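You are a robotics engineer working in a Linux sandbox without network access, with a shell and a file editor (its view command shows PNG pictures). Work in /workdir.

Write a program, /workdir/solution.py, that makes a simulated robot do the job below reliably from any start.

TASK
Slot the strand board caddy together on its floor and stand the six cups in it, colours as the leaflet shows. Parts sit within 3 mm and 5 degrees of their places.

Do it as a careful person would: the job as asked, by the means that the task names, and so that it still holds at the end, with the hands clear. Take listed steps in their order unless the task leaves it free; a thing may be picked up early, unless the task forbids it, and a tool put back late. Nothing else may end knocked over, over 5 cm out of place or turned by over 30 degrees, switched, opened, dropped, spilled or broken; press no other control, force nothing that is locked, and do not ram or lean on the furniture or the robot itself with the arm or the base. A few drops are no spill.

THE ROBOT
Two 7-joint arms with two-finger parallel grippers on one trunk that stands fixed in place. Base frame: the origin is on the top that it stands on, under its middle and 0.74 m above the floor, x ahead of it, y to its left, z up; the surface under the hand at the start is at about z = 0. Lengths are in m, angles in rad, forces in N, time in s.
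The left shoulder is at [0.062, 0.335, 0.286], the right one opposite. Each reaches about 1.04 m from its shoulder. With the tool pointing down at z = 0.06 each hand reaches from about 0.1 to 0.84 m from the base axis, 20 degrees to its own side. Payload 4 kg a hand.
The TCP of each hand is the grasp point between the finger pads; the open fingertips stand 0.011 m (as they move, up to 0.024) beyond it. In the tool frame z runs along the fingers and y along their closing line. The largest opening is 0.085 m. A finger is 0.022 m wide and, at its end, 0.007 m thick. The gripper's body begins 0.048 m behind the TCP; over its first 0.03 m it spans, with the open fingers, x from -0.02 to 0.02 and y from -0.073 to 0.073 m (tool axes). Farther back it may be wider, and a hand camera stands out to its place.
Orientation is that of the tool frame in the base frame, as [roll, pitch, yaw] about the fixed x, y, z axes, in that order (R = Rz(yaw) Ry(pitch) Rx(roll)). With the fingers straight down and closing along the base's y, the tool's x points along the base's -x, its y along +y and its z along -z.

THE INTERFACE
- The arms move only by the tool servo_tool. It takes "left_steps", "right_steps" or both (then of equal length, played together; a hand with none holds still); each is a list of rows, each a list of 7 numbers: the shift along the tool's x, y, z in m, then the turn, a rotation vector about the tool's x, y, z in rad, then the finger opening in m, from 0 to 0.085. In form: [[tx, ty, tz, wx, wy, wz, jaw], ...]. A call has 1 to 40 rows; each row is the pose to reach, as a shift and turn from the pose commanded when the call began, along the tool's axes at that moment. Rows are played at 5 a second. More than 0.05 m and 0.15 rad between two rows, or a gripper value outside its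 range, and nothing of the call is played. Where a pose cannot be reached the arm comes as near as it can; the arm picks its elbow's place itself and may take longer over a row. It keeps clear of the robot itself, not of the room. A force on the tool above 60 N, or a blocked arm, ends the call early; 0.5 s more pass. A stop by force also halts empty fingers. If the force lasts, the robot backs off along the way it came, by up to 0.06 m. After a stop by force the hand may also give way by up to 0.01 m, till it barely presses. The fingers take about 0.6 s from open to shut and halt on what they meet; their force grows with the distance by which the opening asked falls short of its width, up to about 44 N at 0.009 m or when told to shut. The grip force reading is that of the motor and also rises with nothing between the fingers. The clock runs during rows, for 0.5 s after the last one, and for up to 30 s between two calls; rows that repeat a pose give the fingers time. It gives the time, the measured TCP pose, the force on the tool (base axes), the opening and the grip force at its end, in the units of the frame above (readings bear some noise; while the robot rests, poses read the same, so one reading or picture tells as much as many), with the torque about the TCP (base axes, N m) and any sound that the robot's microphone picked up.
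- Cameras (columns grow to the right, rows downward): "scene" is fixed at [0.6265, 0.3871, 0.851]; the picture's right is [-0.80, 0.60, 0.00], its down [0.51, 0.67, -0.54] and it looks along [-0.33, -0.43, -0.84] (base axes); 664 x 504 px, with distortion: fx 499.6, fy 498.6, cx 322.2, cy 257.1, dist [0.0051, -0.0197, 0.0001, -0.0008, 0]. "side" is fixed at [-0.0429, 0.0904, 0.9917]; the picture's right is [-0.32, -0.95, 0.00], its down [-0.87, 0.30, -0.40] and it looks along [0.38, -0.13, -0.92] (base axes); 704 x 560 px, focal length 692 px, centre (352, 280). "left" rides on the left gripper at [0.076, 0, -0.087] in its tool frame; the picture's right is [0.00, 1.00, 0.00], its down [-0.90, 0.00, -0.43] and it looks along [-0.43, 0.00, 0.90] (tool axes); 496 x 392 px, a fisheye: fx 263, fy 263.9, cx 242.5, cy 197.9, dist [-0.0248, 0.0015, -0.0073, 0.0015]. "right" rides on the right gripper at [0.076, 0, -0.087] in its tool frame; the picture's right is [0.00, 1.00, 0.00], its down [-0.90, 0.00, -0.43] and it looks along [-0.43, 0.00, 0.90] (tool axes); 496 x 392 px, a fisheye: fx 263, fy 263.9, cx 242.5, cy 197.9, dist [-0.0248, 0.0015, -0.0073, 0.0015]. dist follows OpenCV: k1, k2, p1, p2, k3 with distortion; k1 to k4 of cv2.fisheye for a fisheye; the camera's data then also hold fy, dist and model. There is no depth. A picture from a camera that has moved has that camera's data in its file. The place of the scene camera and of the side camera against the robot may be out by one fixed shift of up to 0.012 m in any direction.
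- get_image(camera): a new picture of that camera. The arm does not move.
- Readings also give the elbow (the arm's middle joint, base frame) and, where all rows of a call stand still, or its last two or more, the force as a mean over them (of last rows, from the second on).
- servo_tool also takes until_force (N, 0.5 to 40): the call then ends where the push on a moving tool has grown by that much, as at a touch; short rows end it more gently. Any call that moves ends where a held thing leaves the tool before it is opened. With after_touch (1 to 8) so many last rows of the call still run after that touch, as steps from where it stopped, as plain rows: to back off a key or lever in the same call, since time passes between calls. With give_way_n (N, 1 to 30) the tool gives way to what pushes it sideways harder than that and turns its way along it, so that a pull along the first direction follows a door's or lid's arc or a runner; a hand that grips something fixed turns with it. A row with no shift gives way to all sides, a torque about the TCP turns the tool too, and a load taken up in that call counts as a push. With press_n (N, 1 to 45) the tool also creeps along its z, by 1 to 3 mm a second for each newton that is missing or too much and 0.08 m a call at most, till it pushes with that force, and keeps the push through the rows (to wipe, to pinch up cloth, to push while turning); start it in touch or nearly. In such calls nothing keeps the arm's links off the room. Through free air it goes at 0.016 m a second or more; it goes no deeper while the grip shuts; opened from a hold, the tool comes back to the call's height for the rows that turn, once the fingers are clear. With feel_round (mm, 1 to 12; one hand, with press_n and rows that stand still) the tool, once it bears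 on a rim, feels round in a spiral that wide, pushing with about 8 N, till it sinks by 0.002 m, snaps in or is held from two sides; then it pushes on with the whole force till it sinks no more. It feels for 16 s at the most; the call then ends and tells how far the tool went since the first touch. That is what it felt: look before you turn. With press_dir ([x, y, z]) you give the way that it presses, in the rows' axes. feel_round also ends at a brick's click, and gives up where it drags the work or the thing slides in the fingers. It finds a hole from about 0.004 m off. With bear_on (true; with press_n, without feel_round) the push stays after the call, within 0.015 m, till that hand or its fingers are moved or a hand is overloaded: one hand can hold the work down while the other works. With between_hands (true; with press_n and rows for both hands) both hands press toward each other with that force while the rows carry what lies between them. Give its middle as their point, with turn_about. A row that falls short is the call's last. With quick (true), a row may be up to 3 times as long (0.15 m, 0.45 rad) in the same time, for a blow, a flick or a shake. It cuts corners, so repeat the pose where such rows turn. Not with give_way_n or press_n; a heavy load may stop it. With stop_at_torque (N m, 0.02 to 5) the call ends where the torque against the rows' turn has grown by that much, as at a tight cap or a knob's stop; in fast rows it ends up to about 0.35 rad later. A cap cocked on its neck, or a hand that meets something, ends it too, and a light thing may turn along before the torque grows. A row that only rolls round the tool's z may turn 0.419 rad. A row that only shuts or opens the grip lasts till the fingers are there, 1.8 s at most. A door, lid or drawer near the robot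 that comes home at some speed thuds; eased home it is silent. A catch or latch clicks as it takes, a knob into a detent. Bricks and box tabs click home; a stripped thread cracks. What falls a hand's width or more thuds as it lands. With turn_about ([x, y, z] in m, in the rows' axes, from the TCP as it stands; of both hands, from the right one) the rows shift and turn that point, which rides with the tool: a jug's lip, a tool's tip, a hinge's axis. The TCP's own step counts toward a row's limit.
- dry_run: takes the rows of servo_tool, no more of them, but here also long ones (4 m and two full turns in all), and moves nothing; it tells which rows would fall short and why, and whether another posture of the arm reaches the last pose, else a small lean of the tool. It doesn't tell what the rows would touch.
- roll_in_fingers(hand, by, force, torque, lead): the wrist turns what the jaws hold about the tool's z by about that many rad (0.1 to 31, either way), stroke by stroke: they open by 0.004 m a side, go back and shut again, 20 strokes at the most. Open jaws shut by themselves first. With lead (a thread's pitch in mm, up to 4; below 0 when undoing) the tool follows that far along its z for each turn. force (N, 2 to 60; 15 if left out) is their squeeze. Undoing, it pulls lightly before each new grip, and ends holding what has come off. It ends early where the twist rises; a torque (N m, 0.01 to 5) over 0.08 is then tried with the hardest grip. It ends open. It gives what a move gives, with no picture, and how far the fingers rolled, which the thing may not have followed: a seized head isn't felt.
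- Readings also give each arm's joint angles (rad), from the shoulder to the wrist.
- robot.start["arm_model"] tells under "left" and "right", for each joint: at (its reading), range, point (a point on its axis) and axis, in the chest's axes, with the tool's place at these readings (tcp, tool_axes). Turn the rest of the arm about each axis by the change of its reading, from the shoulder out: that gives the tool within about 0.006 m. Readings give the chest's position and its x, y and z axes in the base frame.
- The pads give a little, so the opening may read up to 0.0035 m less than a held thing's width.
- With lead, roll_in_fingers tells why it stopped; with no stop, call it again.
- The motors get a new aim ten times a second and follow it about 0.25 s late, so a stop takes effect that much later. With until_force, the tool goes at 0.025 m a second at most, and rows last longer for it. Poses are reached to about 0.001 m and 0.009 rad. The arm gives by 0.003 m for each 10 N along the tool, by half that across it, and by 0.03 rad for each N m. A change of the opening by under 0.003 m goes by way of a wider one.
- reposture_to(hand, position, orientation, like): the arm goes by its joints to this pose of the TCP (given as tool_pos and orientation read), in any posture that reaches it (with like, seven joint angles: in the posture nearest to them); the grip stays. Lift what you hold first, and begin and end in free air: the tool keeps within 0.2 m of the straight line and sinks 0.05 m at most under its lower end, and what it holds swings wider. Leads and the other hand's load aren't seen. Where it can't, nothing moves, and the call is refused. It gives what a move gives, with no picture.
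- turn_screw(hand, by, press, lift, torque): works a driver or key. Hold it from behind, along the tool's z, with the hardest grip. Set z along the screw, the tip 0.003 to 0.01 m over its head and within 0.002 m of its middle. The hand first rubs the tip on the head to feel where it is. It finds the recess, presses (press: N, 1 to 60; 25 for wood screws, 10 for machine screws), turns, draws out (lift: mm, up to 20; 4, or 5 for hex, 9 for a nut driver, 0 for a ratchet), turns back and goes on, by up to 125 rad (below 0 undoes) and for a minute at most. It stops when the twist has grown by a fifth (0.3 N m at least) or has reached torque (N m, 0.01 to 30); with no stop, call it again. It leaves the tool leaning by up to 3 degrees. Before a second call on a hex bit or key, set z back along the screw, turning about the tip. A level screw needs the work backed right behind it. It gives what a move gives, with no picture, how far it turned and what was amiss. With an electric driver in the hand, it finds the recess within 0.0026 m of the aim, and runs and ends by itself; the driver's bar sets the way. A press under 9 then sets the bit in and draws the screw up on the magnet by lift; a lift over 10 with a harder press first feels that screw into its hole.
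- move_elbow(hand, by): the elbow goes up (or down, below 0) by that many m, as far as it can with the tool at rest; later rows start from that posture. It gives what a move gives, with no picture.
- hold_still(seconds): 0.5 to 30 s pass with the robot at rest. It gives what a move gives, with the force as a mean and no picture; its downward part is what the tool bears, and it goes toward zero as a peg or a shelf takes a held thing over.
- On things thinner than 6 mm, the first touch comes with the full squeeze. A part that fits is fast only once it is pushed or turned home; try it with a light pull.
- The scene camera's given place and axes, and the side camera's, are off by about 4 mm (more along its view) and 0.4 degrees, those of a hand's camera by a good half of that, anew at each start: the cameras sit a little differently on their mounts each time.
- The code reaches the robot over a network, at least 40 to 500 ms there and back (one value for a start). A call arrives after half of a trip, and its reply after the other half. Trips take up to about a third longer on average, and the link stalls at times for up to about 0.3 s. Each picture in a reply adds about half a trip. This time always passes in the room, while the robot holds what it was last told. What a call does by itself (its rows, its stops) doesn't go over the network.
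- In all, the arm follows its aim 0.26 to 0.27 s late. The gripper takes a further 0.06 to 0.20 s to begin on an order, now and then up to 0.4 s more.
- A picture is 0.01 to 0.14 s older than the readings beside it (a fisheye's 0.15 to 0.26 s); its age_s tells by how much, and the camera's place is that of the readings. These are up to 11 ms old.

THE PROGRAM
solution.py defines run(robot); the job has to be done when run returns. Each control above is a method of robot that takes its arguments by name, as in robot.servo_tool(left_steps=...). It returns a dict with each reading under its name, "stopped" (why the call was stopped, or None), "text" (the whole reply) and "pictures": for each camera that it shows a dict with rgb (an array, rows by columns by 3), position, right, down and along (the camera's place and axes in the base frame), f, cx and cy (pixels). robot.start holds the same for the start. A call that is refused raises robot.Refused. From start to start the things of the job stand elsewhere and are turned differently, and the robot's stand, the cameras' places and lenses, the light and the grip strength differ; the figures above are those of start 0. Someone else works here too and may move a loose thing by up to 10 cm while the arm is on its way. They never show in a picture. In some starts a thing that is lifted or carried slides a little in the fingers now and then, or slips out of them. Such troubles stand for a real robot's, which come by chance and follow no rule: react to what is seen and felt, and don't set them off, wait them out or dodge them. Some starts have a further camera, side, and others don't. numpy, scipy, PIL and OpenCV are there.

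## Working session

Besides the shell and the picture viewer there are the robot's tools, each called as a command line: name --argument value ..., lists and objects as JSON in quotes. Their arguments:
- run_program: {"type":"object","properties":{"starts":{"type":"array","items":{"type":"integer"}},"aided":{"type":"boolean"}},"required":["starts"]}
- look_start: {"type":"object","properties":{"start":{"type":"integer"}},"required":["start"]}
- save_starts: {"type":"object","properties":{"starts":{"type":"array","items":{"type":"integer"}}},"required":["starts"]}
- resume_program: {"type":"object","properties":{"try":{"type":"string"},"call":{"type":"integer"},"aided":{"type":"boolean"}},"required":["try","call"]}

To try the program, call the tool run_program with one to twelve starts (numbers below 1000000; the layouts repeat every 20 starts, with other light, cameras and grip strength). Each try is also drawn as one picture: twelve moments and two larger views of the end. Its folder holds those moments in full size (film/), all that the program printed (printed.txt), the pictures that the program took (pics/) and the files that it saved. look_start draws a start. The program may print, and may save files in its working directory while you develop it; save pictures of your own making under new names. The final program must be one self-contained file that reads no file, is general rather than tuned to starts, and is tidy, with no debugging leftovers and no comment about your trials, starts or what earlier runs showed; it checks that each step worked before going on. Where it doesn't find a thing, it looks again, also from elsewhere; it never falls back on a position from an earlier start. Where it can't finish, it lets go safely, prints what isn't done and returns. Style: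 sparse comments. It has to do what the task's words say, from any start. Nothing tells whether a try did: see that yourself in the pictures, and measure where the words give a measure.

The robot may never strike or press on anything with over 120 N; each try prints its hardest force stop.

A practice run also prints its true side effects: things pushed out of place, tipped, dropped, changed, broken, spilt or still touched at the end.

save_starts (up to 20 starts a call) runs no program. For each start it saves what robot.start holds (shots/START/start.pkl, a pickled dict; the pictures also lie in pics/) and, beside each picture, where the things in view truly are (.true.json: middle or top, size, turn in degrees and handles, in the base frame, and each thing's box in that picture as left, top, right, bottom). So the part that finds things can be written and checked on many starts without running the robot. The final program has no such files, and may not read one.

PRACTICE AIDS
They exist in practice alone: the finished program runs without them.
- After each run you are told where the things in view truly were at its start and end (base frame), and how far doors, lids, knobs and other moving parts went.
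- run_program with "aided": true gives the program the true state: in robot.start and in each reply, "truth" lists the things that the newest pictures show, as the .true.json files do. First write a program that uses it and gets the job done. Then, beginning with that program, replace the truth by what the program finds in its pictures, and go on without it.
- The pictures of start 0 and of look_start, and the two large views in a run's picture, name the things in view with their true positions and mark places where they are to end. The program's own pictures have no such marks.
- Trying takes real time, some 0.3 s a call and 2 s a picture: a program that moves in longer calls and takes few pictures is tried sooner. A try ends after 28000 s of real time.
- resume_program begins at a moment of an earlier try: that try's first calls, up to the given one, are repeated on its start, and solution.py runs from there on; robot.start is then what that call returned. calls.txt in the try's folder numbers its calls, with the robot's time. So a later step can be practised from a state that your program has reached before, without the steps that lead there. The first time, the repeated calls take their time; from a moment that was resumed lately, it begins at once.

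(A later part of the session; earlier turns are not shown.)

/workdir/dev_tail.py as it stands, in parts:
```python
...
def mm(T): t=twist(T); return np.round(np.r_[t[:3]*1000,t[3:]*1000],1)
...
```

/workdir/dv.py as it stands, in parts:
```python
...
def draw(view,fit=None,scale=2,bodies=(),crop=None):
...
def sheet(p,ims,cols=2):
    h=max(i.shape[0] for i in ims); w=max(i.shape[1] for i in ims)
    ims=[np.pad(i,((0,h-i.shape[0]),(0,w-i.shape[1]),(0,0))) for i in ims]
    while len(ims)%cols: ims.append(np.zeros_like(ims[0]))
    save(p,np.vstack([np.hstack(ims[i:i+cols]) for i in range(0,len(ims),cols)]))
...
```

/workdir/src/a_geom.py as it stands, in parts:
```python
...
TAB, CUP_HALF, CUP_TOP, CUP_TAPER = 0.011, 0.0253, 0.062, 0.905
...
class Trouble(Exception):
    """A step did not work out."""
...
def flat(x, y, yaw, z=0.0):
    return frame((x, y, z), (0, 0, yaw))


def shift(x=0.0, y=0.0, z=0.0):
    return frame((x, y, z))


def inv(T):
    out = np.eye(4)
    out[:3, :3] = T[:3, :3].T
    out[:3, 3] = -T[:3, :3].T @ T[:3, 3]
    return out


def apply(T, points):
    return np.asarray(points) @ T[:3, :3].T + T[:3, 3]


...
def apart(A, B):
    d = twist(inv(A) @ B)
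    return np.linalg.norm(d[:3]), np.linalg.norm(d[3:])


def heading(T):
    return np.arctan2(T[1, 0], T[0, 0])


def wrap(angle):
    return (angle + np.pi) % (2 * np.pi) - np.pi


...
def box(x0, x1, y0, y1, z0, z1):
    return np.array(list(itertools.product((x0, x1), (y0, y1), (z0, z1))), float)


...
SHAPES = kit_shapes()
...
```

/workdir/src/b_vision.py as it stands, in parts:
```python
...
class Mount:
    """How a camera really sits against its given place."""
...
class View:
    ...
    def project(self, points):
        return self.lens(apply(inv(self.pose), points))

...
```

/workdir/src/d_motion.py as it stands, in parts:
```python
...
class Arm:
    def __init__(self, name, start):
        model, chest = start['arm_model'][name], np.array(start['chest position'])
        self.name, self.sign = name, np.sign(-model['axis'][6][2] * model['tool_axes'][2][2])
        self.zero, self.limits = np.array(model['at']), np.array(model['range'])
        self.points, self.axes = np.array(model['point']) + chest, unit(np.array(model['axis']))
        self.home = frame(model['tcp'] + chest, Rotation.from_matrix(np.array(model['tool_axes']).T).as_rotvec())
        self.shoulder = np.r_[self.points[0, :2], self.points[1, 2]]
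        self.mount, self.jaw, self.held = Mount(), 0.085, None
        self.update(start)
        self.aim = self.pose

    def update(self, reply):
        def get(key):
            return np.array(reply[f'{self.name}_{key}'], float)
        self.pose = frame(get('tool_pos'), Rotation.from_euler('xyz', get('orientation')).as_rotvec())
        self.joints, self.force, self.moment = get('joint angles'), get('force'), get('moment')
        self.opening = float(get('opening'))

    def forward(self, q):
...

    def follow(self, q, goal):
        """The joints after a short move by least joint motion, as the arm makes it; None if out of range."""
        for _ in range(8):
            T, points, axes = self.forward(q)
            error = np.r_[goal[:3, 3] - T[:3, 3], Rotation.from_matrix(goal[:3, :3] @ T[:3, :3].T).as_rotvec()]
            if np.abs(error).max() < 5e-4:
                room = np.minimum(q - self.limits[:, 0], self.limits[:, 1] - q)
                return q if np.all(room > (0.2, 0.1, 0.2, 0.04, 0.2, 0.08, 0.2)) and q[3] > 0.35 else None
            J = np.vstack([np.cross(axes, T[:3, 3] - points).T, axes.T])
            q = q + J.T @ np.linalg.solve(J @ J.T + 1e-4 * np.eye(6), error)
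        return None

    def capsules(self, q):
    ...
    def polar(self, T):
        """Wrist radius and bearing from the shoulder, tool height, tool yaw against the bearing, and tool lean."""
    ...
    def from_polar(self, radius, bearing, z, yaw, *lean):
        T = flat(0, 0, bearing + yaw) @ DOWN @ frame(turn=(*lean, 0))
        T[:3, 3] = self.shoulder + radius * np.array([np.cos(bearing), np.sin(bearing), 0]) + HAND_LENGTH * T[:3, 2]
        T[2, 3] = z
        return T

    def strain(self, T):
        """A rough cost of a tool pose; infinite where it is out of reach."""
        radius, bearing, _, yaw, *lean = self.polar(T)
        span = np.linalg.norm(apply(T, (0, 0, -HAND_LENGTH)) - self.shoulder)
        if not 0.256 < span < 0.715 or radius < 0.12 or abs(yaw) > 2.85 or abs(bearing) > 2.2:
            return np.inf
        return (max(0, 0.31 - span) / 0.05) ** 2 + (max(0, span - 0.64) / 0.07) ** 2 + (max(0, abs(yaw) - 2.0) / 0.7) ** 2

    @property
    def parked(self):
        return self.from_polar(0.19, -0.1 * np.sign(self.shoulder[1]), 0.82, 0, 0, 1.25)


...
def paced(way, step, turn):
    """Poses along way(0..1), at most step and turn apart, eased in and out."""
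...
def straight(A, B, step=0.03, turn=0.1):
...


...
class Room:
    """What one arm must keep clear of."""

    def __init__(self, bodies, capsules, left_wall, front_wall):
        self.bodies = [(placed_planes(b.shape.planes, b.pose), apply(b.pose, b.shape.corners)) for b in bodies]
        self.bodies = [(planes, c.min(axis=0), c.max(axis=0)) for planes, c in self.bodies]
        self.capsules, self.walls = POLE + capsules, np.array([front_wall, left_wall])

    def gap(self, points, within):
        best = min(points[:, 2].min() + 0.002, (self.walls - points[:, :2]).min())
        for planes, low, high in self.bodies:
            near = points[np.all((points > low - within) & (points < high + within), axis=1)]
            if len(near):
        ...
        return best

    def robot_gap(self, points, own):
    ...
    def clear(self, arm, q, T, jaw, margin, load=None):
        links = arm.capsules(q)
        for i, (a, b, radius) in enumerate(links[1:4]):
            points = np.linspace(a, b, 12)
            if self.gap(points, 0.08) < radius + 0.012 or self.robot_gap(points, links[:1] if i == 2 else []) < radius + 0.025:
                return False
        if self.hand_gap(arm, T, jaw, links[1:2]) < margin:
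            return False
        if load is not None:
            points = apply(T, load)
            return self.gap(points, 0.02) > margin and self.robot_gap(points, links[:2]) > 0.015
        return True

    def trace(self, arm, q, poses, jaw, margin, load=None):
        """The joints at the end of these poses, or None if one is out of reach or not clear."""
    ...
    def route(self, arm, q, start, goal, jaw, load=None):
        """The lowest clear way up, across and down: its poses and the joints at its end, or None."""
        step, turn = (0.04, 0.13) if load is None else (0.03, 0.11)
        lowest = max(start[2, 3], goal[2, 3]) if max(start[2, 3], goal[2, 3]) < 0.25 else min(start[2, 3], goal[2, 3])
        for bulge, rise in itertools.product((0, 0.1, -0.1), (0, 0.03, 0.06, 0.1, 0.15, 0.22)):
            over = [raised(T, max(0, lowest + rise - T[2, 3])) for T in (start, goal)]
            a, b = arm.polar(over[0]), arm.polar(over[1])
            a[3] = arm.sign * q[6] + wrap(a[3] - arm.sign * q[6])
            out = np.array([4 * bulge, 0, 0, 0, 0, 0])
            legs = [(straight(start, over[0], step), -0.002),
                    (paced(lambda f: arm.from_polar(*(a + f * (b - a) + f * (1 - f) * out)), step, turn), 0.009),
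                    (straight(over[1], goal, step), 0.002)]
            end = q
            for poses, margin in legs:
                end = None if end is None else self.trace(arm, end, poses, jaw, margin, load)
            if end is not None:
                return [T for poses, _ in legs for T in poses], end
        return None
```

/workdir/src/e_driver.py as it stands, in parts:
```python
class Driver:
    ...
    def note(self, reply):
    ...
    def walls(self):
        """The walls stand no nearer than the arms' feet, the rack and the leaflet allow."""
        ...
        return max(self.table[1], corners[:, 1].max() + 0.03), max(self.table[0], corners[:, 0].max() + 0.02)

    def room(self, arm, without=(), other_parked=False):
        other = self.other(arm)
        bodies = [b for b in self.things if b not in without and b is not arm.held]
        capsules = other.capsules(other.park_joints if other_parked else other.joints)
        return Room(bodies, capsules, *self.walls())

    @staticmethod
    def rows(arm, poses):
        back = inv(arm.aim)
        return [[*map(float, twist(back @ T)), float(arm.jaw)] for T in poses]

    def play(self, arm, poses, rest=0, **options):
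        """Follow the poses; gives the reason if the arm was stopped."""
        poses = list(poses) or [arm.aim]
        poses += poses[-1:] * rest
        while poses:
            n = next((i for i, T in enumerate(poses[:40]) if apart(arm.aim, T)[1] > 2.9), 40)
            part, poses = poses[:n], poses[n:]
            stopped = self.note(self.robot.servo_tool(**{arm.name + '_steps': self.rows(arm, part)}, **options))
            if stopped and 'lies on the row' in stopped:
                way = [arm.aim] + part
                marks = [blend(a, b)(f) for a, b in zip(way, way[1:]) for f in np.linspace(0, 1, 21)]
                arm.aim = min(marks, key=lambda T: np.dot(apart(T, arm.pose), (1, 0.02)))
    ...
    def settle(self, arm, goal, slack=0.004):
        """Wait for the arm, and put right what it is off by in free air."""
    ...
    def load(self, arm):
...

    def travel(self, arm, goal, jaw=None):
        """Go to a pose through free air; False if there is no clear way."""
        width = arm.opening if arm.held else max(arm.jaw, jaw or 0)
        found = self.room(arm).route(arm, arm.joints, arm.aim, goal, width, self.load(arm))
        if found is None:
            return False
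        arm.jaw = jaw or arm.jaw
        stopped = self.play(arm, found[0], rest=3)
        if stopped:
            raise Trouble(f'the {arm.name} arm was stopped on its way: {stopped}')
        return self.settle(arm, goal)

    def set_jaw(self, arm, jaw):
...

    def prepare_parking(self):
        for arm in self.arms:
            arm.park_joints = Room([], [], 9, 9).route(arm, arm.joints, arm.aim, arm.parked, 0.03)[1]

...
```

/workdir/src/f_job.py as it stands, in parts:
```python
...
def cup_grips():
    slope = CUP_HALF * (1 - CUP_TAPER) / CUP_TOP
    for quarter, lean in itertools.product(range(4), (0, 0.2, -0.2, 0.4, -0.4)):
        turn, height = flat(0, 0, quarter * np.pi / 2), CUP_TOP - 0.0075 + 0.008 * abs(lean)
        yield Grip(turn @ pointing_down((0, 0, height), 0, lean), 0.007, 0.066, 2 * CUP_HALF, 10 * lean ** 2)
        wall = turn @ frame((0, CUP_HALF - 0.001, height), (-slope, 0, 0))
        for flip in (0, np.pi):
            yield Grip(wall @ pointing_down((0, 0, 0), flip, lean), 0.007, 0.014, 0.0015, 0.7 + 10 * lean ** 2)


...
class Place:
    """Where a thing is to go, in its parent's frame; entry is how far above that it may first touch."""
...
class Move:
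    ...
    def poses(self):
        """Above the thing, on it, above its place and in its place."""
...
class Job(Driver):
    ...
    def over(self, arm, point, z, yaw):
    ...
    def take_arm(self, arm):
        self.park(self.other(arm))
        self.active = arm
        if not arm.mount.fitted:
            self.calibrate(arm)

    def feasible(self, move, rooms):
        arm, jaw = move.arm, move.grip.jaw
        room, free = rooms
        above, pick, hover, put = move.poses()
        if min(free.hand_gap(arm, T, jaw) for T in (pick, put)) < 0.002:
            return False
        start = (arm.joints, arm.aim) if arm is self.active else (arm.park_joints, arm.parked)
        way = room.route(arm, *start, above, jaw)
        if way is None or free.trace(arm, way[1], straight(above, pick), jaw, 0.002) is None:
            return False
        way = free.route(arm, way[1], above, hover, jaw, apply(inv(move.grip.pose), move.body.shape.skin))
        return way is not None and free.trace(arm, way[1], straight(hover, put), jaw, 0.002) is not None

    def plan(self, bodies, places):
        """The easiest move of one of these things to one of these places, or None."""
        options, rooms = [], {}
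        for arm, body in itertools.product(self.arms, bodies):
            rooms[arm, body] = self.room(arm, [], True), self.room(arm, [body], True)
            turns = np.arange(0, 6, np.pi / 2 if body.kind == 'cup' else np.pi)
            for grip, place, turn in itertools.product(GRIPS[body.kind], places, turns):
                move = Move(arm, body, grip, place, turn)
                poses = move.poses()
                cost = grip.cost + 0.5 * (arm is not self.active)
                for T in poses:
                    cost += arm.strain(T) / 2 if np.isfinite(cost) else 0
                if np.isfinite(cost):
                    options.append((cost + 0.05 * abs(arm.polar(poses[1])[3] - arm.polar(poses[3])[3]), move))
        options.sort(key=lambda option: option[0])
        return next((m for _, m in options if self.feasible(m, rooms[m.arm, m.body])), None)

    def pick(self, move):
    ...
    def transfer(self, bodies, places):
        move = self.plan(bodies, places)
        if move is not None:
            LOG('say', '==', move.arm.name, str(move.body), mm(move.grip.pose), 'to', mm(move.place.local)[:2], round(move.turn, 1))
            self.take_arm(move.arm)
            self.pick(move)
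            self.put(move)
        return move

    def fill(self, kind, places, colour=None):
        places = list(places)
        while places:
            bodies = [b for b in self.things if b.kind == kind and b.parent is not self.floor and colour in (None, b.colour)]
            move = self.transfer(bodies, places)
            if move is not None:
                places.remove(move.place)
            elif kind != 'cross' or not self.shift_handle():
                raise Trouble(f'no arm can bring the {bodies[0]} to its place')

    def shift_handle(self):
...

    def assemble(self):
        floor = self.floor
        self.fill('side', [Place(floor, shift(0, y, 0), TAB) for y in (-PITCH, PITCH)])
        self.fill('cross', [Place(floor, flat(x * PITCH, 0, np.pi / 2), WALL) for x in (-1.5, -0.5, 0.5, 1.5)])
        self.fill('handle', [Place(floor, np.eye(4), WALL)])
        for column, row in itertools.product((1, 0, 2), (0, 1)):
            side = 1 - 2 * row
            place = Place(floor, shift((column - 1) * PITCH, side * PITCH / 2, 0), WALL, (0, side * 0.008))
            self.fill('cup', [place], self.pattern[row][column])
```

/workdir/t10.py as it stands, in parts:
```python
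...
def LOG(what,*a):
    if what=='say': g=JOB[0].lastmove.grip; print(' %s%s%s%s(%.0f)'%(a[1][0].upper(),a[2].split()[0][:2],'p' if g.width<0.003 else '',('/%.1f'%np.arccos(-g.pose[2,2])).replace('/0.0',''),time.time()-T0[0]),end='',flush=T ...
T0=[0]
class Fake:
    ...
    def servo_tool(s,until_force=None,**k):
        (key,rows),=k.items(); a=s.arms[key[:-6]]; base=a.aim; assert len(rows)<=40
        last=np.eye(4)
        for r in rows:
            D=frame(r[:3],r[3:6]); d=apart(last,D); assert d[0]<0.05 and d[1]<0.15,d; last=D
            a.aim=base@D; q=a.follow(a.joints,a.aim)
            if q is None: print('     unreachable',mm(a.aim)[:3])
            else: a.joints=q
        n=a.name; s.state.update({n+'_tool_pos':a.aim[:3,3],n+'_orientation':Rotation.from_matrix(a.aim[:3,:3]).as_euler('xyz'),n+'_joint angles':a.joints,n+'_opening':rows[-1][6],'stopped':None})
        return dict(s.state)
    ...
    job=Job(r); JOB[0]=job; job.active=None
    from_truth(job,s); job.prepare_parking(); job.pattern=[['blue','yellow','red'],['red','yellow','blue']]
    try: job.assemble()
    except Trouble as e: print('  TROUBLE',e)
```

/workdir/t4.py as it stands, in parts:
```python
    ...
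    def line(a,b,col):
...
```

```bash
cd /workdir && python - <<'EOF'
s=open('t10.py').read()
s=s.replace("print('  TROUBLE',e)","print('  TROUBLE',e,job.active.name,np.round(job.active.joints,2),np.round(job.active.polar(job.active.aim),2),'goal',np.round(job.active.polar(job.lastmove.poses()[0]),2) if job.lastmove else None,np.round(job.active.polar(job.lastmove.poses()[2]),2) if job.lastmove else None)")
open('t10.py','w').write(s)
EOF
(timeout 550 python t10.py 1 6 7 8 > o1.txt 2>&1 &  timeout 550 python t10.py 9 11 13 18 > o2.txt 2>&1; wait); cat o1.txt o2.txt | cut -c1-400 | head -60; python - <<'EOF'
import pickle
d=pickle.load(open('/workdir/shots/1/start.pkl','rb')); print(d['arm_model']['left']['range'])
EOF
```

```text
start 1: Rsi(1) Rsi(1) Rcr(1) Rcr(1) Rcr(1) Rha/0.2(1) Rcr/0.2(0) Rha(0) Rye(1) Rye/0.2(1) Rblp(2) Rrep(1) Rrep(1) Lblp(1)  TROUBLE no way to the blue cup left [ 0.36  1.09 -1.63  1.56  1.09  1.63  0.82] [ 0.47 -1.06  0.2  -1.72 -0.    0.  ] goal [ 0.58 -1.38  0.15  0.16 -0.04  0.  ] [ 0.47 -0.66  0.15  0.46 -0.04  0.  ]

start 6: Rsi(1) Rsi/0.4(5) Rcr(1) Rcr/0.2(1) Lcr(1)  TROUBLE no way to the cross board left [ 0.79  0.95 -1.41  1.51  0.94  1.47  0.96] [ 0.48 -1.46  0.2  -1.72 -0.    0.  ] goal [ 0.28 -0.58  0.13 -0.86 -0.    0.  ] [ 0.6  -1.3   0.12 -1.67 -0.   -0.  ]

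start 7: Lsi(1) Lsi(1) Lcr(1) Lcr(1) Lcr(1) Lha(1) Lcr(0) Lha(1) Rye(1) Rye(2) Rblp(2) Lrep(3)  TROUBLE no way to the place of the red cup left [ 1.37  1.1   0.09  0.53 -0.11  1.48 -0.83] [ 0.69 -1.35  0.15  0.86 -0.04  0.  ] goal [ 0.69 -1.35  0.22  0.86 -0.04 -0.  ] [ 0.57 -1.25  0.15 -2.24 -0.04 -0.  ]

start 8: Rsi(0) Rsi/0.2(1) Rcr(1) Rcr/0.2(1) Lcr(2)  TROUBLE no way to the cross board left [ 0.33  1.09 -1.63  1.56  1.09  1.63  0.82] [ 0.47 -1.03  0.2  -1.72 -0.   -0.  ] goal [ 0.32 -0.07  0.13 -1.13 -0.   -0.  ] [ 0.43 -0.69  0.12  0.62 -0.   -0.  ]

start 9: Rsi(2)  TROUBLE no way to the side board right [ 0.92  0.19  0.16  2.03 -0.04  0.93 -1.59] [ 0.33  0.79  0.2  -1.64 -0.   -0.  ] goal [ 0.63  1.36  0.13  0.19 -0.    0.  ] [ 0.32  1.22  0.08  0.39 -0.    0.  ]

start 11: Rsi(1)  TROUBLE no way to the side board right [ 0.86  0.44  0.38  1.69 -0.18  1.05 -1.53] [ 0.44  0.6   0.2  -1.71 -0.    0.  ] goal [ 0.64  1.36  0.13  0.04 -0.   -0.  ] [ 0.43  0.67  0.08 -0.51 -0.   -0.  ]

start 13: Rsi(1) Rsi(1) Rcr(1) Rcr(1) Rcr(1) Lha(1)  TROUBLE no way to the handle board left [ 0.57  1.07 -1.45  1.29  1.05  1.6   1.04] [ 0.54 -1.14  0.2  -1.74 -0.   -0.  ] goal [ 0.4  -0.2   0.2  -0.99 -0.   -0.  ] [ 0.25 -0.69  0.16 -0.49 -0.   -0.  ]

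start 18: Lsi(1) Rsi(3)  TROUBLE the left arm cannot get out of the way left [ 1.31  0.9   0.45  1.17 -0.38  1.15  0.85] [ 0.6  -1.1   0.11 -0.61 -0.   -0.  ] goal [ 0.29 -1.14  0.13  2.7  -0.    0.  ] [ 0.68 -0.95  0.08  2.38 -0.   -0.  ]
[[-3.05433, 3.05433], [-2.19911, 2.19911], [-3.05433, 3.05433], [0.03491, 2.53073], [-3.05433, 3.05433], [-2.04204, 2.04204], [-3.05433, 3.05433]]
```

```bash
cd /workdir && python - <<'EOF'
s=open('src/d_motion.py').read()
s=s.replace('''    def follow(self, q, goal):
        """The joints after a short move by least joint motion, as the arm makes it; None if out of range."""
        for _ in range(8):
            T, points, axes = self.forward(q)
            error''','''    @staticmethod
    def jacobian(T, points, axes):
        return np.vstack([np.cross(axes, T[:3, 3] - points).T, axes.T])

    def follow(self, q, goal):
        """The joints after a short move by least joint motion, as the arm makes it; None if out of range."""
        for _ in range(8):
            T, points, axes = self.forward(q)
            error''')
s=s.replace('''            J = np.vstack([np.cross(axes, T[:3, 3] - points).T, axes.T])
            q = q + J.T @ np.linalg.solve(J @ J.T + 1e-4 * np.eye(6), error)
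        return None
''','''            J = self.jacobian(T, points, axes)
            q = q + J.T @ np.linalg.solve(J @ J.T + 1e-4 * np.eye(6), error)
        return None

    def elbow(self, q):
        return self.forward(q)[1][3]

    def elbow_up(self, q):
        """The posture for the same tool pose with the elbow at its highest."""
        goal = self.forward(q)[0]
        for _ in range(40):
            way = 0.12 * np.linalg.svd(self.jacobian(*self.forward(q)))[2][-1]
            near = [p for p in (self.follow(q + way, goal), self.follow(q - way, goal)) if p is not None]
            best = max([q] + near, key=lambda p: self.elbow(p)[2])
            if best is q:
                break
            q = best
        return q
''')
s=s.replace('''    @property
    def parked(self):
        return self.from_polar(0.19, -0.1 * np.sign(self.shoulder[1]), 0.82, 0, 0, 1.25)
''','')
s=s.replace('''        self.update(start)
        self.aim = self.pose
''','''        self.update(start)
        self.aim = self.pose
        inward = -0.15 * np.sign(self.shoulder[1])
        self.ready, self.parked = self.from_polar(0.36, inward, 0.42, 0, 0, 0), self.from_polar(0.2, inward, 0.82, 0, 0, 1.25)
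        self.ready_joints = self.elbow_up(self.reach(self.joints, self.sweep(self.joints, self.pose, self.ready)))
        self.park_joints = self.reach(self.ready_joints, self.sweep(self.ready_joints, self.ready, self.parked))
''')
s=s.replace('''    def strain(self, T):''','''    def sweep(self, q, start, goal, bulge=0.0, step=0.04, turn=0.13):
        """Poses round the shoulder, with the tool turning the way that the wrist allows."""
        a, b = self.polar(start), self.polar(goal)
        a[3] = self.sign * q[6] + wrap(a[3] - self.sign * q[6])
        out = np.array([4 * bulge, 0, 0, 0, 0, 0])
        return paced(lambda f: self.from_polar(*(a + f * (b - a) + f * (1 - f) * out)), step, turn)

    def reach(self, q, poses):
        for T in poses:
            q = None if q is None else self.follow(q, T)
        return q

    def strain(self, T):''')
s=s.replace('''            a, b = arm.polar(over[0]), arm.polar(over[1])
            a[3] = arm.sign * q[6] + wrap(a[3] - arm.sign * q[6])
            out = np.array([4 * bulge, 0, 0, 0, 0, 0])
            legs = [(straight(start, over[0], step), -0.002),
                    (paced(lambda f: arm.from_polar(*(a + f * (b - a) + f * (1 - f) * out)), step, turn), 0.009),
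                    (straight(over[1], goal, step), 0.002)]''','''            legs = [(straight(start, over[0], step), -0.002), (arm.sweep(q, *over, bulge, step, turn), 0.014),
                    (straight(over[1], goal, step), 0.003)]''')
open('src/d_motion.py','w').write(s)
s=open('src/e_driver.py').read()
s=s[:s.index("    def prepare_parking")]+'''    def unpark(self, arm):
        if apart(arm.aim, arm.parked)[0] < 0.03:
            self.glide(arm, arm.sweep(arm.joints, arm.aim, arm.ready))

    def park(self, arm):
        if apart(arm.aim, arm.parked)[0] > 0.03:
            if not self.travel(arm, arm.ready):
                raise Trouble(f'the {arm.name} arm cannot get out of the way')
            self.lift_elbow(arm, 0.015)
            self.glide(arm, arm.sweep(arm.joints, arm.aim, arm.parked))
'''
s=s.replace('''    def travel(self, arm, goal, jaw=None):
        """Go to a pose through free air; False if there is no clear way."""
        width = arm.opening if arm.held else max(arm.jaw, jaw or 0)
        found = self.room(arm).route(arm, arm.joints, arm.aim, goal, width, self.load(arm))
        if found is None:
            return False
        arm.jaw = jaw or arm.jaw
        stopped = self.play(arm, found[0], rest=3)
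        if stopped:
            raise Trouble(f'the {arm.name} arm was stopped on its way: {stopped}')
        return self.settle(arm, goal)
''','''    def glide(self, arm, poses):
        stopped = self.play(arm, poses, rest=3)
        if stopped:
            raise Trouble(f'the {arm.name} arm was stopped on its way: {stopped}')

    def lift_elbow(self, arm, slack):
        way = arm.elbow(arm.elbow_up(arm.joints)) - arm.elbow(arm.joints)
        if np.linalg.norm(way) > slack:
            LOG('say', 'elbow', np.round(way, 3), np.round(arm.joints, 2), 'expect', np.round(arm.elbow_up(arm.joints), 2))
            self.note(self.robot.move_elbow(hand=arm.name, by=float(way[2] + 0.02)))
            LOG('say', '   got', np.round(arm.joints, 2), mm(inv(arm.aim) @ arm.pose), self.reply['text'][:200])

    def travel(self, arm, goal, jaw=None):
        """Go to a pose through free air; False if there is no clear way."""
        width = arm.opening if arm.held else max(arm.jaw, jaw or 0)
        for slack in (0.08, 0.015):
            self.lift_elbow(arm, slack)
            found = self.room(arm).route(arm, arm.joints, arm.aim, goal, width, self.load(arm))
            if found is not None:
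                arm.jaw = jaw or arm.jaw
                self.glide(arm, found[0])
                LOG('joints', arm, found[1])
                return self.settle(arm, goal)
        return False
''')
open('src/e_driver.py','w').write(s)
s=open('src/f_job.py').read()
s=s.replace('''        self.active = arm
''','''        self.unpark(arm)
        self.active = arm
''')
s=s.replace('''        start = (arm.joints, arm.aim) if arm is self.active else (arm.park_joints, arm.parked)
        way = room.route(arm, *start, above, jaw)
        if way is None or free.trace(arm, way[1], straight(above, pick), jaw, 0.002) is None:
            return False
        way = free.route(arm, way[1], above''','''        start = (arm.elbow_up(arm.joints), arm.aim) if arm is self.active else (arm.ready_joints, arm.ready)
        way = room.route(arm, *start, above, jaw)
        if way is None or free.trace(arm, way[1], straight(above, pick), jaw, 0.002) is None:
            return False
        way = free.route(arm, arm.elbow_up(way[1]), above''')
s=s.replace("for T in (pick, put)) < 0.002:","for T in (pick, put)) < 0.003:")
s=s.replace("itertools.product(range(4), (0, 0.2, -0.2, 0.4, -0.4)):\n        turn, height = flat(0, 0, quarter * np.pi / 2), CUP_TOP - 0.0075 + 0.008 * abs(lean)",
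"itertools.product(range(4), (0, 0.2, -0.2, 0.45, -0.45, 0.7, -0.7)):\n        turn = flat(0, 0, quarter * np.pi / 2)\n        height = CUP_TOP - 0.0142 + 0.007 * np.cos(lean) + 0.011 * abs(np.sin(lean))")
s=s.replace('''        if move is not None:
            LOG(''','''        if move is not None and (move.arm is not self.active or not move.arm.mount.fitted):
            self.take_arm(move.arm)
            move = self.plan(bodies, places, [move.arm])
        if move is not None:
            LOG(''').replace('''            self.take_arm(move.arm)
            self.pick(move)''','''            self.pick(move)''')
s=s.replace("def plan(self, bodies, places):","def plan(self, bodies, places, arms):").replace("itertools.product(self.arms, bodies)","itertools.product(arms, bodies)").replace("move = self.plan(bodies, places)\n","move = self.plan(bodies, places, self.arms)\n")
s=s.replace('''            elif kind != 'cross' or not self.shift_handle():''','''            elif not (self.relay(bodies, places) if kind == 'cup' else kind == 'cross' and self.shift_handle()):''')
s=s.replace('''    def assemble(self):''','''    def free_spots(self, body, size):
        """Bare places on the table, those first that both arms reach best."""
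        room = Room([b for b in self.things if b is not body], [], *self.walls())
        spots = []
        for x, y in itertools.product(np.arange(0.12, 0.6, 0.03), np.arange(-0.45, 0.45, 0.03)):
            ring = apply(shift(x, y, 0.012), [(r * np.cos(a), r * np.sin(a), 0) for r in (0.02, size) for a in np.arange(0, 6.2, 0.4)])
            if room.gap(ring, 0.02) > 0.008 and room.robot_gap(ring, []) > 0.03:
                spots.append((max(abs(np.hypot(*(arm.shoulder[:2] - (x, y))) - 0.42) for arm in self.arms), x, y))
        return [spot[1:] for spot in sorted(spots)]

    def relay(self, cups, places):
        """Stand a cup where it can be taken on from."""
        for (x, y), cup in itertools.product(self.free_spots(None, 0.065)[:18:3], cups):
            was, cup.local = cup.local, flat(x, y, heading(self.floor.pose))
            spot, onward = Place(None, cup.local, 0.0), self.plan([cup], places, self.arms)
            cup.local = was
            if onward and self.transfer([cup], [spot]):
                return True
        return False

    def assemble(self):''')
open('src/f_job.py','w').write(s)
s=open('t10.py').read()
s=s.replace("if what=='say':","if what=='say' and a[0]=='==':").replace("job.prepare_parking(); ","")
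s=s.replace("        n=a.name; s.state","        return s.report(a,rows[-1][6])\n    def move_elbow(s,hand,by):\n        a=s.arms[hand]; a.joints=a.elbow_up(a.joints); print('^',end=''); return s.report(a,s.state[hand+'_opening'])\n    def report(s,a,jaw):\n        n=a.name; s.state").replace("n+'_opening':rows[-1][6]","n+'_opening':jaw")
open('t10.py','w').write(s)
EOF
cat >> dev_tail.py <<'EOF'
_LOG1=LOG
def LOG(what,*a):
    if what=='joints':
        arm,q=a
        if np.abs(q-arm.joints).max()>0.1: print('   joints differ',np.round(arm.joints,2),'expected',np.round(q,2))
    else: _LOG1(what,*a)
EOF
(timeout 570 python t10.py 0 1 2 3 4 5 6 7 8 9 > o1.txt 2>&1 &  timeout 570 python t10.py 10 11 12 13 14 15 16 17 18 19 > o2.txt 2>&1; wait); cat o1.txt o2.txt | cut -c1-400 | head -60
```

```text
start 0:^^ Lsi(2)^ Lsi(1) Lcr(1)^ Lcr(1) Lha(1) Lcr(1) Lcr(0) Lha(1)^^ Rye(3) Rye(1) Rblp(2) Lrep(3) Lrep(2) Rblp(2)
start 1:^^^ Rsi(1) Rsi(1) Rcr(1) Rcr(1) Rha/0.2(1) Rcr(1) Rcr/0.2(1) Rha(1) Rye(1) Rye/0.2(1) Rblp(2) Rrep(2) Rrep(1) Lblp(3)^  TROUBLE no way to the blue cup left [ 1.07  0.48  0.02  1.59 -0.01  1.07  1.73] [ 0.47 -1.06  0.2  -1.72 -0.    0.  ] goal [ 0.58 -1.38  0.15  0.16 -0.04  0.  ] [ 0.47 -0.66  0.15  0.46 -0.04  0.  ]

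start 2:^ Rsi(2) Rsi(1) Rcr(1) Rcr(1) Rha(1) Rcr(1) Rcr/0.2(1) Rha(1) Rye(1)^ Rye(1) Rblp(2)^^ Lrep(3)^ Rrep/0.2(2) Rblp(1)
start 3: Rsi(2)^ Rsi(1) Rcr(1) Rcr(1) Rha(1) Rcr(1) Rcr(0) Rha(1) Rye(1) Rye(1) Rblp(2) Rrep(2) Rrep/0.2(1)^ Rblp(1)
start 4:^^ Lsi(1) Lsi(0) Lcr(1) Lcr(1) Lha(1) Lcr(1) Lcr(0) Lha(0) Lyep(7) Lyep/0.7(16) Lye(1)^ Rblp(27) Rrep(2)^ Rrep(1) Rblp(1)
start 5:^^ Rsi/0.2(1) Rsi/0.2(1) Rcr/0.2(1) Rcr/0.2(1) Rha/0.4(2) Rcr/0.2(1) Rcr/0.2(0) Rha/0.2(1) Rye(2) Rye(1) Rblp(2) Rrep(2) Rrep(2)^ Lblp(3)
start 6:^^ Rsi(2) Rsi/0.5(6) Rcr(2)^^ Rcr/0.2(1) Rha(1)^ Lcr(2)^ Lcr(1) Lha/0.2(1) Lyep/0.2(2)^ Rye/0.4(4) Lblp(2) Lrep/0.2(2) Rrep(3) Rblp(2)
start 7:^^ Lsi(2) Lsi(1) Lcr(1) Lcr(1) Lha(1) Lcr(1) Lcr(0) Lha(0) Rye(3) Rye(2) Rblp(2) Rrep(2) Rrep/0.5(3) Rblp/0.5(2)^
start 8:^^^^ Rsi(2) Rsi/0.2(1) Rcr(1) Rcr/0.2(1)^^ Lha/0.2(2)^ Lcr(1)^ Lcr(1)^ Lha/0.2(1) Lye(1) Lye(1) Lblp(2) Rrep(3) Rrep(1)  TROUBLE no arm can bring the blue cup to its place right [ 0.91  0.61 -0.01  1.58  0.03  0.98 -1.01] [ 0.5   0.92  0.14 -0.99 -0.04  0.  ] goal None None

start 9:^ Rsi/0.2(7) Rsi/0.2(2) Rcr(1) Rcr(1) Rha/0.2(1)  TROUBLE no way to the place of the handle board right [ 1.06  0.96  0.14  0.67 -0.21  1.38  0.59] [ 0.66  1.02  0.2   0.53 -0.    0.17] goal [ 0.66  1.02  0.28  0.53 -0.    0.17] [ 0.58  1.35  0.17  0.21 -0.    0.17]

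start 10:^ Rsi(1)^ Rsi(1) Rcr(1)^ Rcr(1) Rha/0.2(1) Rcr(1) Rcr(1) Rha(1) Rye(1)^ Rye(1) Rblp(2) Rrep(2)^ Lrep(4) Lblp/0.2(2)
start 11:^^ Rsi(2)^  TROUBLE no way to the side board right [ 0.61  0.42  0.03  1.68 -0.01  1.04 -1.69] [ 0.44  0.6   0.2  -1.71 -0.    0.  ] goal [ 0.64  1.36  0.13  0.04 -0.   -0.  ] [ 0.43  0.67  0.08 -0.51 -0.   -0.  ]

start 12:^^^ Lsi(2) Lsi/0.2(1) Lcr(1) Lcr/0.2(1) Lha(1) Lcr(1) Lcr(1) Lha(1) Lyep/0.5(19) Lye(2)^^ Rye/0.2(8)^ Rblp(1)^ Rrep(2)  TROUBLE no arm can bring the red cup to its place right [ 0.92  0.22  0.13  2.26 -0.09  0.69  0.82] [ 0.29  0.81  0.14  0.72  0.04 -0.  ] goal None None

start 13:^^ Rsi(1) Rsi(1) Rcr(1) Rcr(1) Lha(2)^ Lcr(1) Lcr(0)^ Lha(1) Rye(2)^ Rye(1) Rblp(1) Rrep(2) Lrep(2) Lblp/0.2(1)
start 14:^ Lsi(1)^^ Lsi(1) Lcr(1) Lcr(1)^^ Lha(1)^ Lcr(1)^ Lcr(1) Lha(1)^ Lye(2) Lye(1) Lblp(1) Lrep(2)^ Rrep(4)^^ Rblp(1)
start 15:^ Rsi(1) Rsi(1) Rcr(1) Rcr(1) Rha(1) Rcr(1) Rcr(0) Rha(1) Rye(1) Rye(1) Rblp(2) Rrep(2) Rrep(2)^ Lblp(4)
start 16:^ Rsi(2) Rsi(1) Rcr(1) Rcr(1) Rha(1) Rcr(1) Rcr(0) Rha(0) Rye(1) Rye(1) Rblp(2) Rrep(2)^^ Lrep(11)^ Lblp(2)
start 17: Lsi(2) Lsi/0.4(1) Lcr(1) Lcr/0.2(1) Lha/0.2(1) Lcr(1) Lcr(1) Lha/0.2(1) Lye(2) Lye(1)^ Rblp(11) Rrep(2) Lrep(2) Rblp(2)
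start 18:^ Lsi(3)^^ Rsi(2) Rcr(2) Rcr(1) Rha(2) Rcr(1) Rcr(1) Rha(1) Rye(2)^ Rye(2) Rblp(2)^ Lrep(3) Rrep/0.2(2) Rblp/0.5(1)
start 19:^^ Rsi(2) Rsi/0.2(1) Rcr(1) Rcr(1) Rha(1) Rcr/0.2(1) Rcr/0.2(0) Rha(1) Rye(1)^ Rye(1) Rblp(2) Rrep(2)^^ Lrep(4) Lblp(2)
```

```bash
cd /workdir && python - <<'EOF'
s=open('src/e_driver.py').read()
s=s.replace("width = arm.opening if arm.held else max(arm.jaw, jaw or 0)","width = arm.opening if arm.held else jaw or arm.jaw")
s=s.replace('''    def room(self, arm, without=(), other_parked=False):
        other = self.other(arm)
        bodies = [b for b in self.things if b not in without and b is not arm.held]
        capsules = other.capsules(other.park_joints if other_parked else other.joints)
        return Room(bodies, capsules, *self.walls())''','''    def room(self, arm, without=(), planning=False):
        other = self.other(arm)
        bodies = [b for b in self.things if b not in without and b is not arm.held]
        capsules = other.capsules(other.park_joints if planning else other.joints)
        return Room(bodies, capsules, *self.walls(), spare=planning)''')
open('src/e_driver.py','w').write(s)
s=open('src/d_motion.py').read()
s=s.replace('''    """What one arm must keep clear of."""

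    def __init__(self, bodies, capsules, left_wall, front_wall):
''','''    """What one arm must keep clear of. Plans are made with room to spare."""

    def __init__(self, bodies, capsules, left_wall, front_wall, spare=False):
        self.spare = spare
''')
s=s.replace('''        links = arm.capsules(q)
        for i''','''        if not arm.in_range(q, 0.06 * self.spare):
            return False
        links, extra = arm.capsules(q), 0.006 * self.spare
        for i''')
s=s.replace("if self.gap(points, 0.08) < radius + 0.012 or self.robot_gap(points, links[:1] if i == 2 else []) < radius + 0.025:","if min(self.gap(points, 0.08), self.robot_gap(points, links[:1] if i == 2 else []) - 0.01) < radius + 0.008 + extra:")
s=s.replace('''                room = np.minimum(q - self.limits[:, 0], self.limits[:, 1] - q)
                return q if np.all(room > (0.2, 0.1, 0.2, 0.04, 0.2, 0.08, 0.2)) and q[3] > 0.35 else None''','''                return q if self.in_range(q) else None''')
s=s.replace('''    def follow(self, q, goal):''','''    def in_range(self, q, spare=0.0):
        room = np.minimum(q - self.limits[:, 0], self.limits[:, 1] - q) - spare
        return np.all(room > (0.15, 0.1, 0.15, 0.02, 0.15, 0.05, 0.15)) and q[3] > 0.3 + 3 * spare

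    def follow(self, q, goal):''')
s=s.replace("(arm.sweep(q, *over, bulge, step, turn), 0.014),\n                    (straight(over[1], goal, step), 0.003)]","\n                    (arm.sweep(q, *over, bulge, step, turn), 0.013 + 0.002 * self.spare),\n                    (straight(over[1], goal, step), 0.001 + 0.002 * self.spare)]").replace("-0.002), \n","-0.002),\n")
open('src/d_motion.py','w').write(s)
EOF
cat > t11.py <<'EOF'
from dv import *
ims=[]
for s,c in ((8,'side'),(8,'scene'),(12,'side'),(12,'scene')):
    d=pickle.load(open(f'shots/{s}/start.pkl','rb')); v=View(d['pictures'][c],Mount())
    ctr=v.project(np.array([0.05,-0.05,0.05])); x0,y0=np.clip(ctr-[120,120],0,v.size-240).astype(int)
    ims.append(draw(v,None,3,crop=(x0,y0,x0+240,y0+240)))
sheet('v/a.png',ims,2)
EOF
python t11.py
```

```text
(no output)
```

View /workdir/v/a.png

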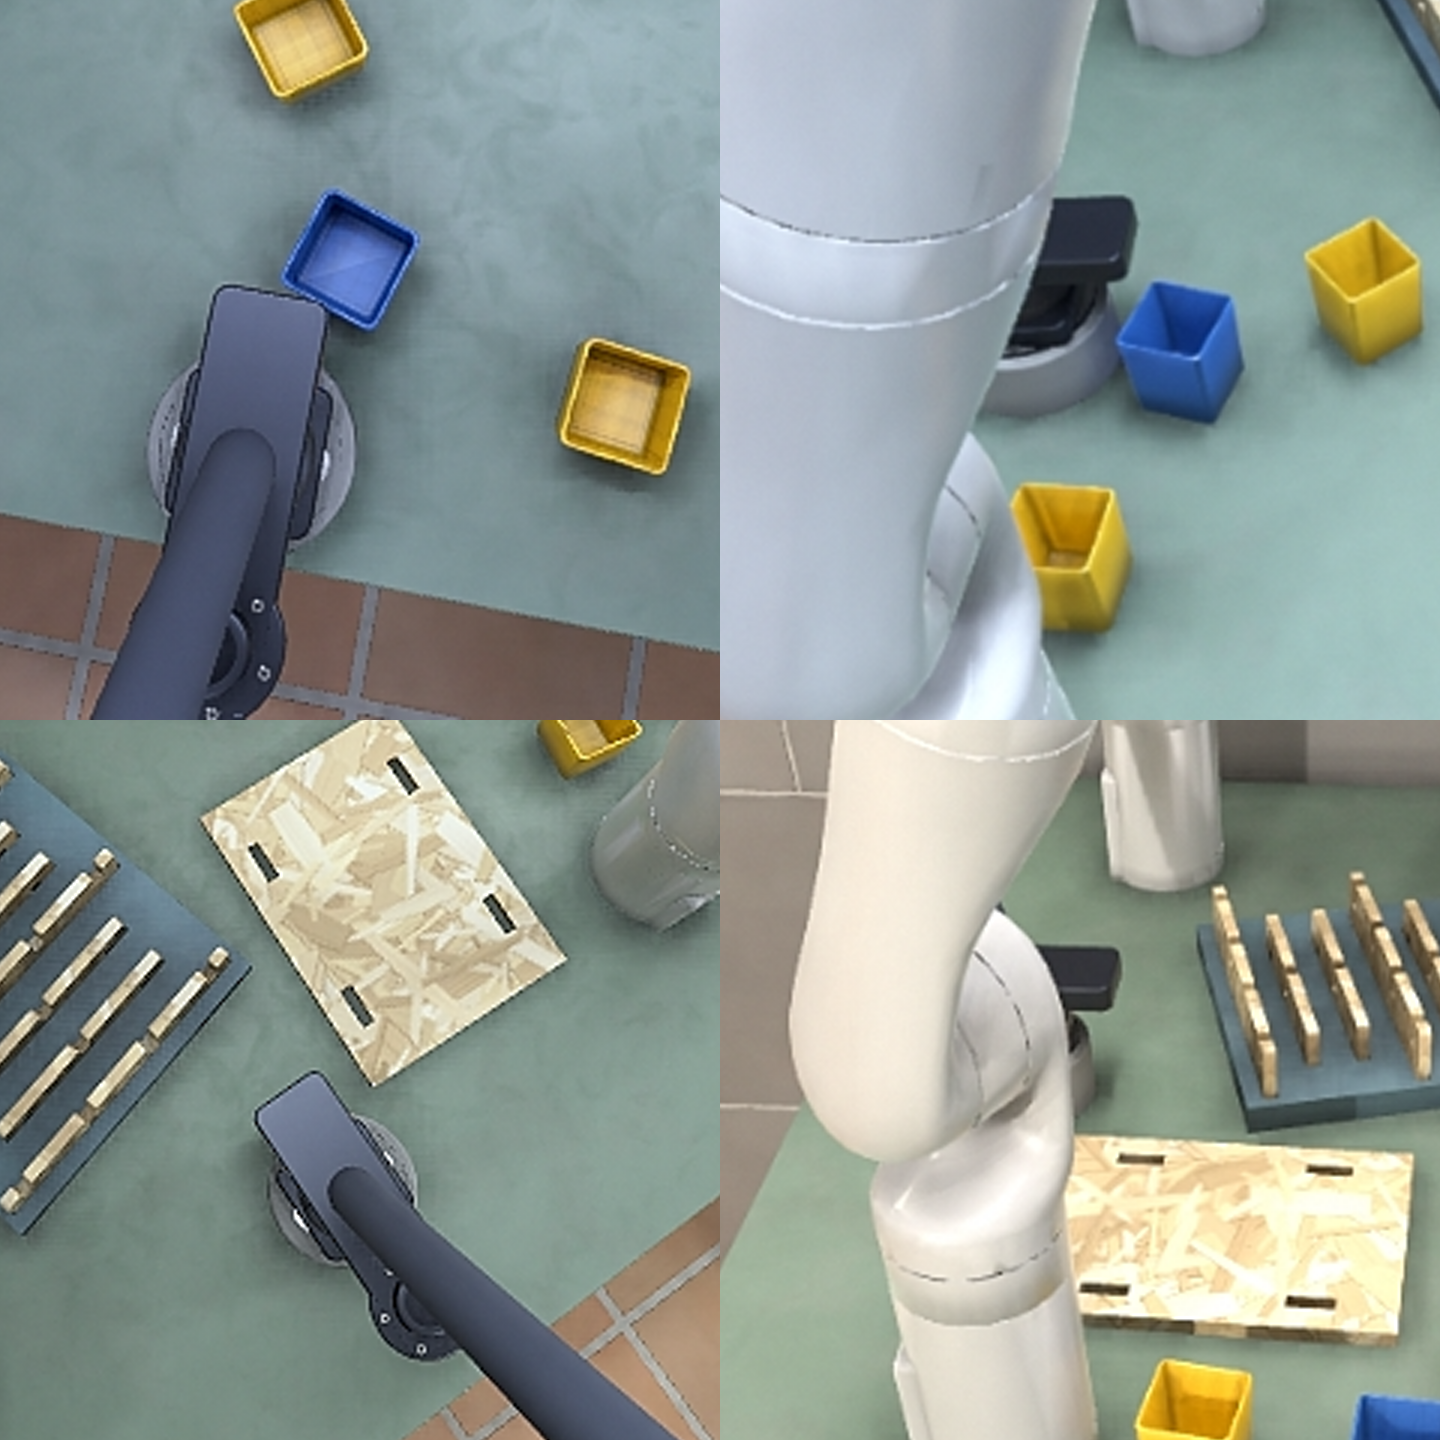

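```bash
cd /workdir && cat > t11.py <<'EOF'
from dv import *
ims=[]
B=box(-0.06,0.068,-0.0235,0.0235,0.076,0.094)
for s,c in ((8,'side'),(8,'scene'),(12,'side'),(12,'scene'),(0,'scene'),(5,'side')):
    d=pickle.load(open(f'shots/{s}/start.pkl','rb')); v=View(d['pictures'][c],Mount())
    ctr=v.project(np.array([0.05,-0.0,0.06])); x0,y0=np.clip(ctr-[60,60],0,v.size-120).astype(int)
    im=draw(v,None,5)
    def P(p): return tuple(np.int32((v.project(np.array(p))+0.5)*5).tolist())
    for i in range(8):
        for j in range(i):
            if (B[i]!=B[j]).sum()==1: cv2.line(im,P(B[i]),P(B[j]),(255,255,0),1)
    for z in (0,0.04):
        for a in np.arange(0,6.3,0.2): cv2.circle(im,P((0.047*np.cos(a),0.047*np.sin(a),z)),2,(255,0,0),-1)
    for t in json.load(open(glob.glob(f'shots/{s}/pics/*{c}.true.json')[0]))['things']:
        if 'cup' in t['name']:
            for q in apply(flat(*t['centre'][:2],np.radians(t['yaw'])),SHAPES['cup'].corners): cv2.circle(im,P(q),3,(255,0,255),-1)
            if s==8: print(t)
    ims.append(im[y0*5:y0*5+600,x0*5:x0*5+600])
sheet('v/a.png',ims,3)
EOF
python t11.py | grep blue
```

```text
{'name': 'blue parts cup', 'centre': [0.429, -0.239, 0.031], 'size': [0.052, 0.052, 0.062], 'yaw': 151.0, 'tilt': 0, 'foot_top_z': [0.0, 0.062], 'box': [487, 192, 538, 244]}
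{'name': 'blue parts cup', 'centre': [0.096, -0.03, 0.031], 'size': [0.052, 0.052, 0.062], 'yaw': 163.0, 'tilt': 0, 'foot_top_z': [0.0, 0.062], 'box': [319, 383, 365, 430]}
{'name': 'blue parts cup', 'centre': [0.429, -0.239, 0.031], 'size': [0.052, 0.052, 0.062], 'yaw': 151.0, 'tilt': 0, 'foot_top_z': [0.0, 0.062], 'box': [380, 356, 425, 414]}
{'name': 'blue parts cup', 'centre': [0.096, -0.03, 0.031], 'size': [0.052, 0.052, 0.062], 'yaw': 163.0, 'tilt': 0, 'foot_top_z': [0.0, 0.062], 'box': [172, 261, 215, 309]}
```

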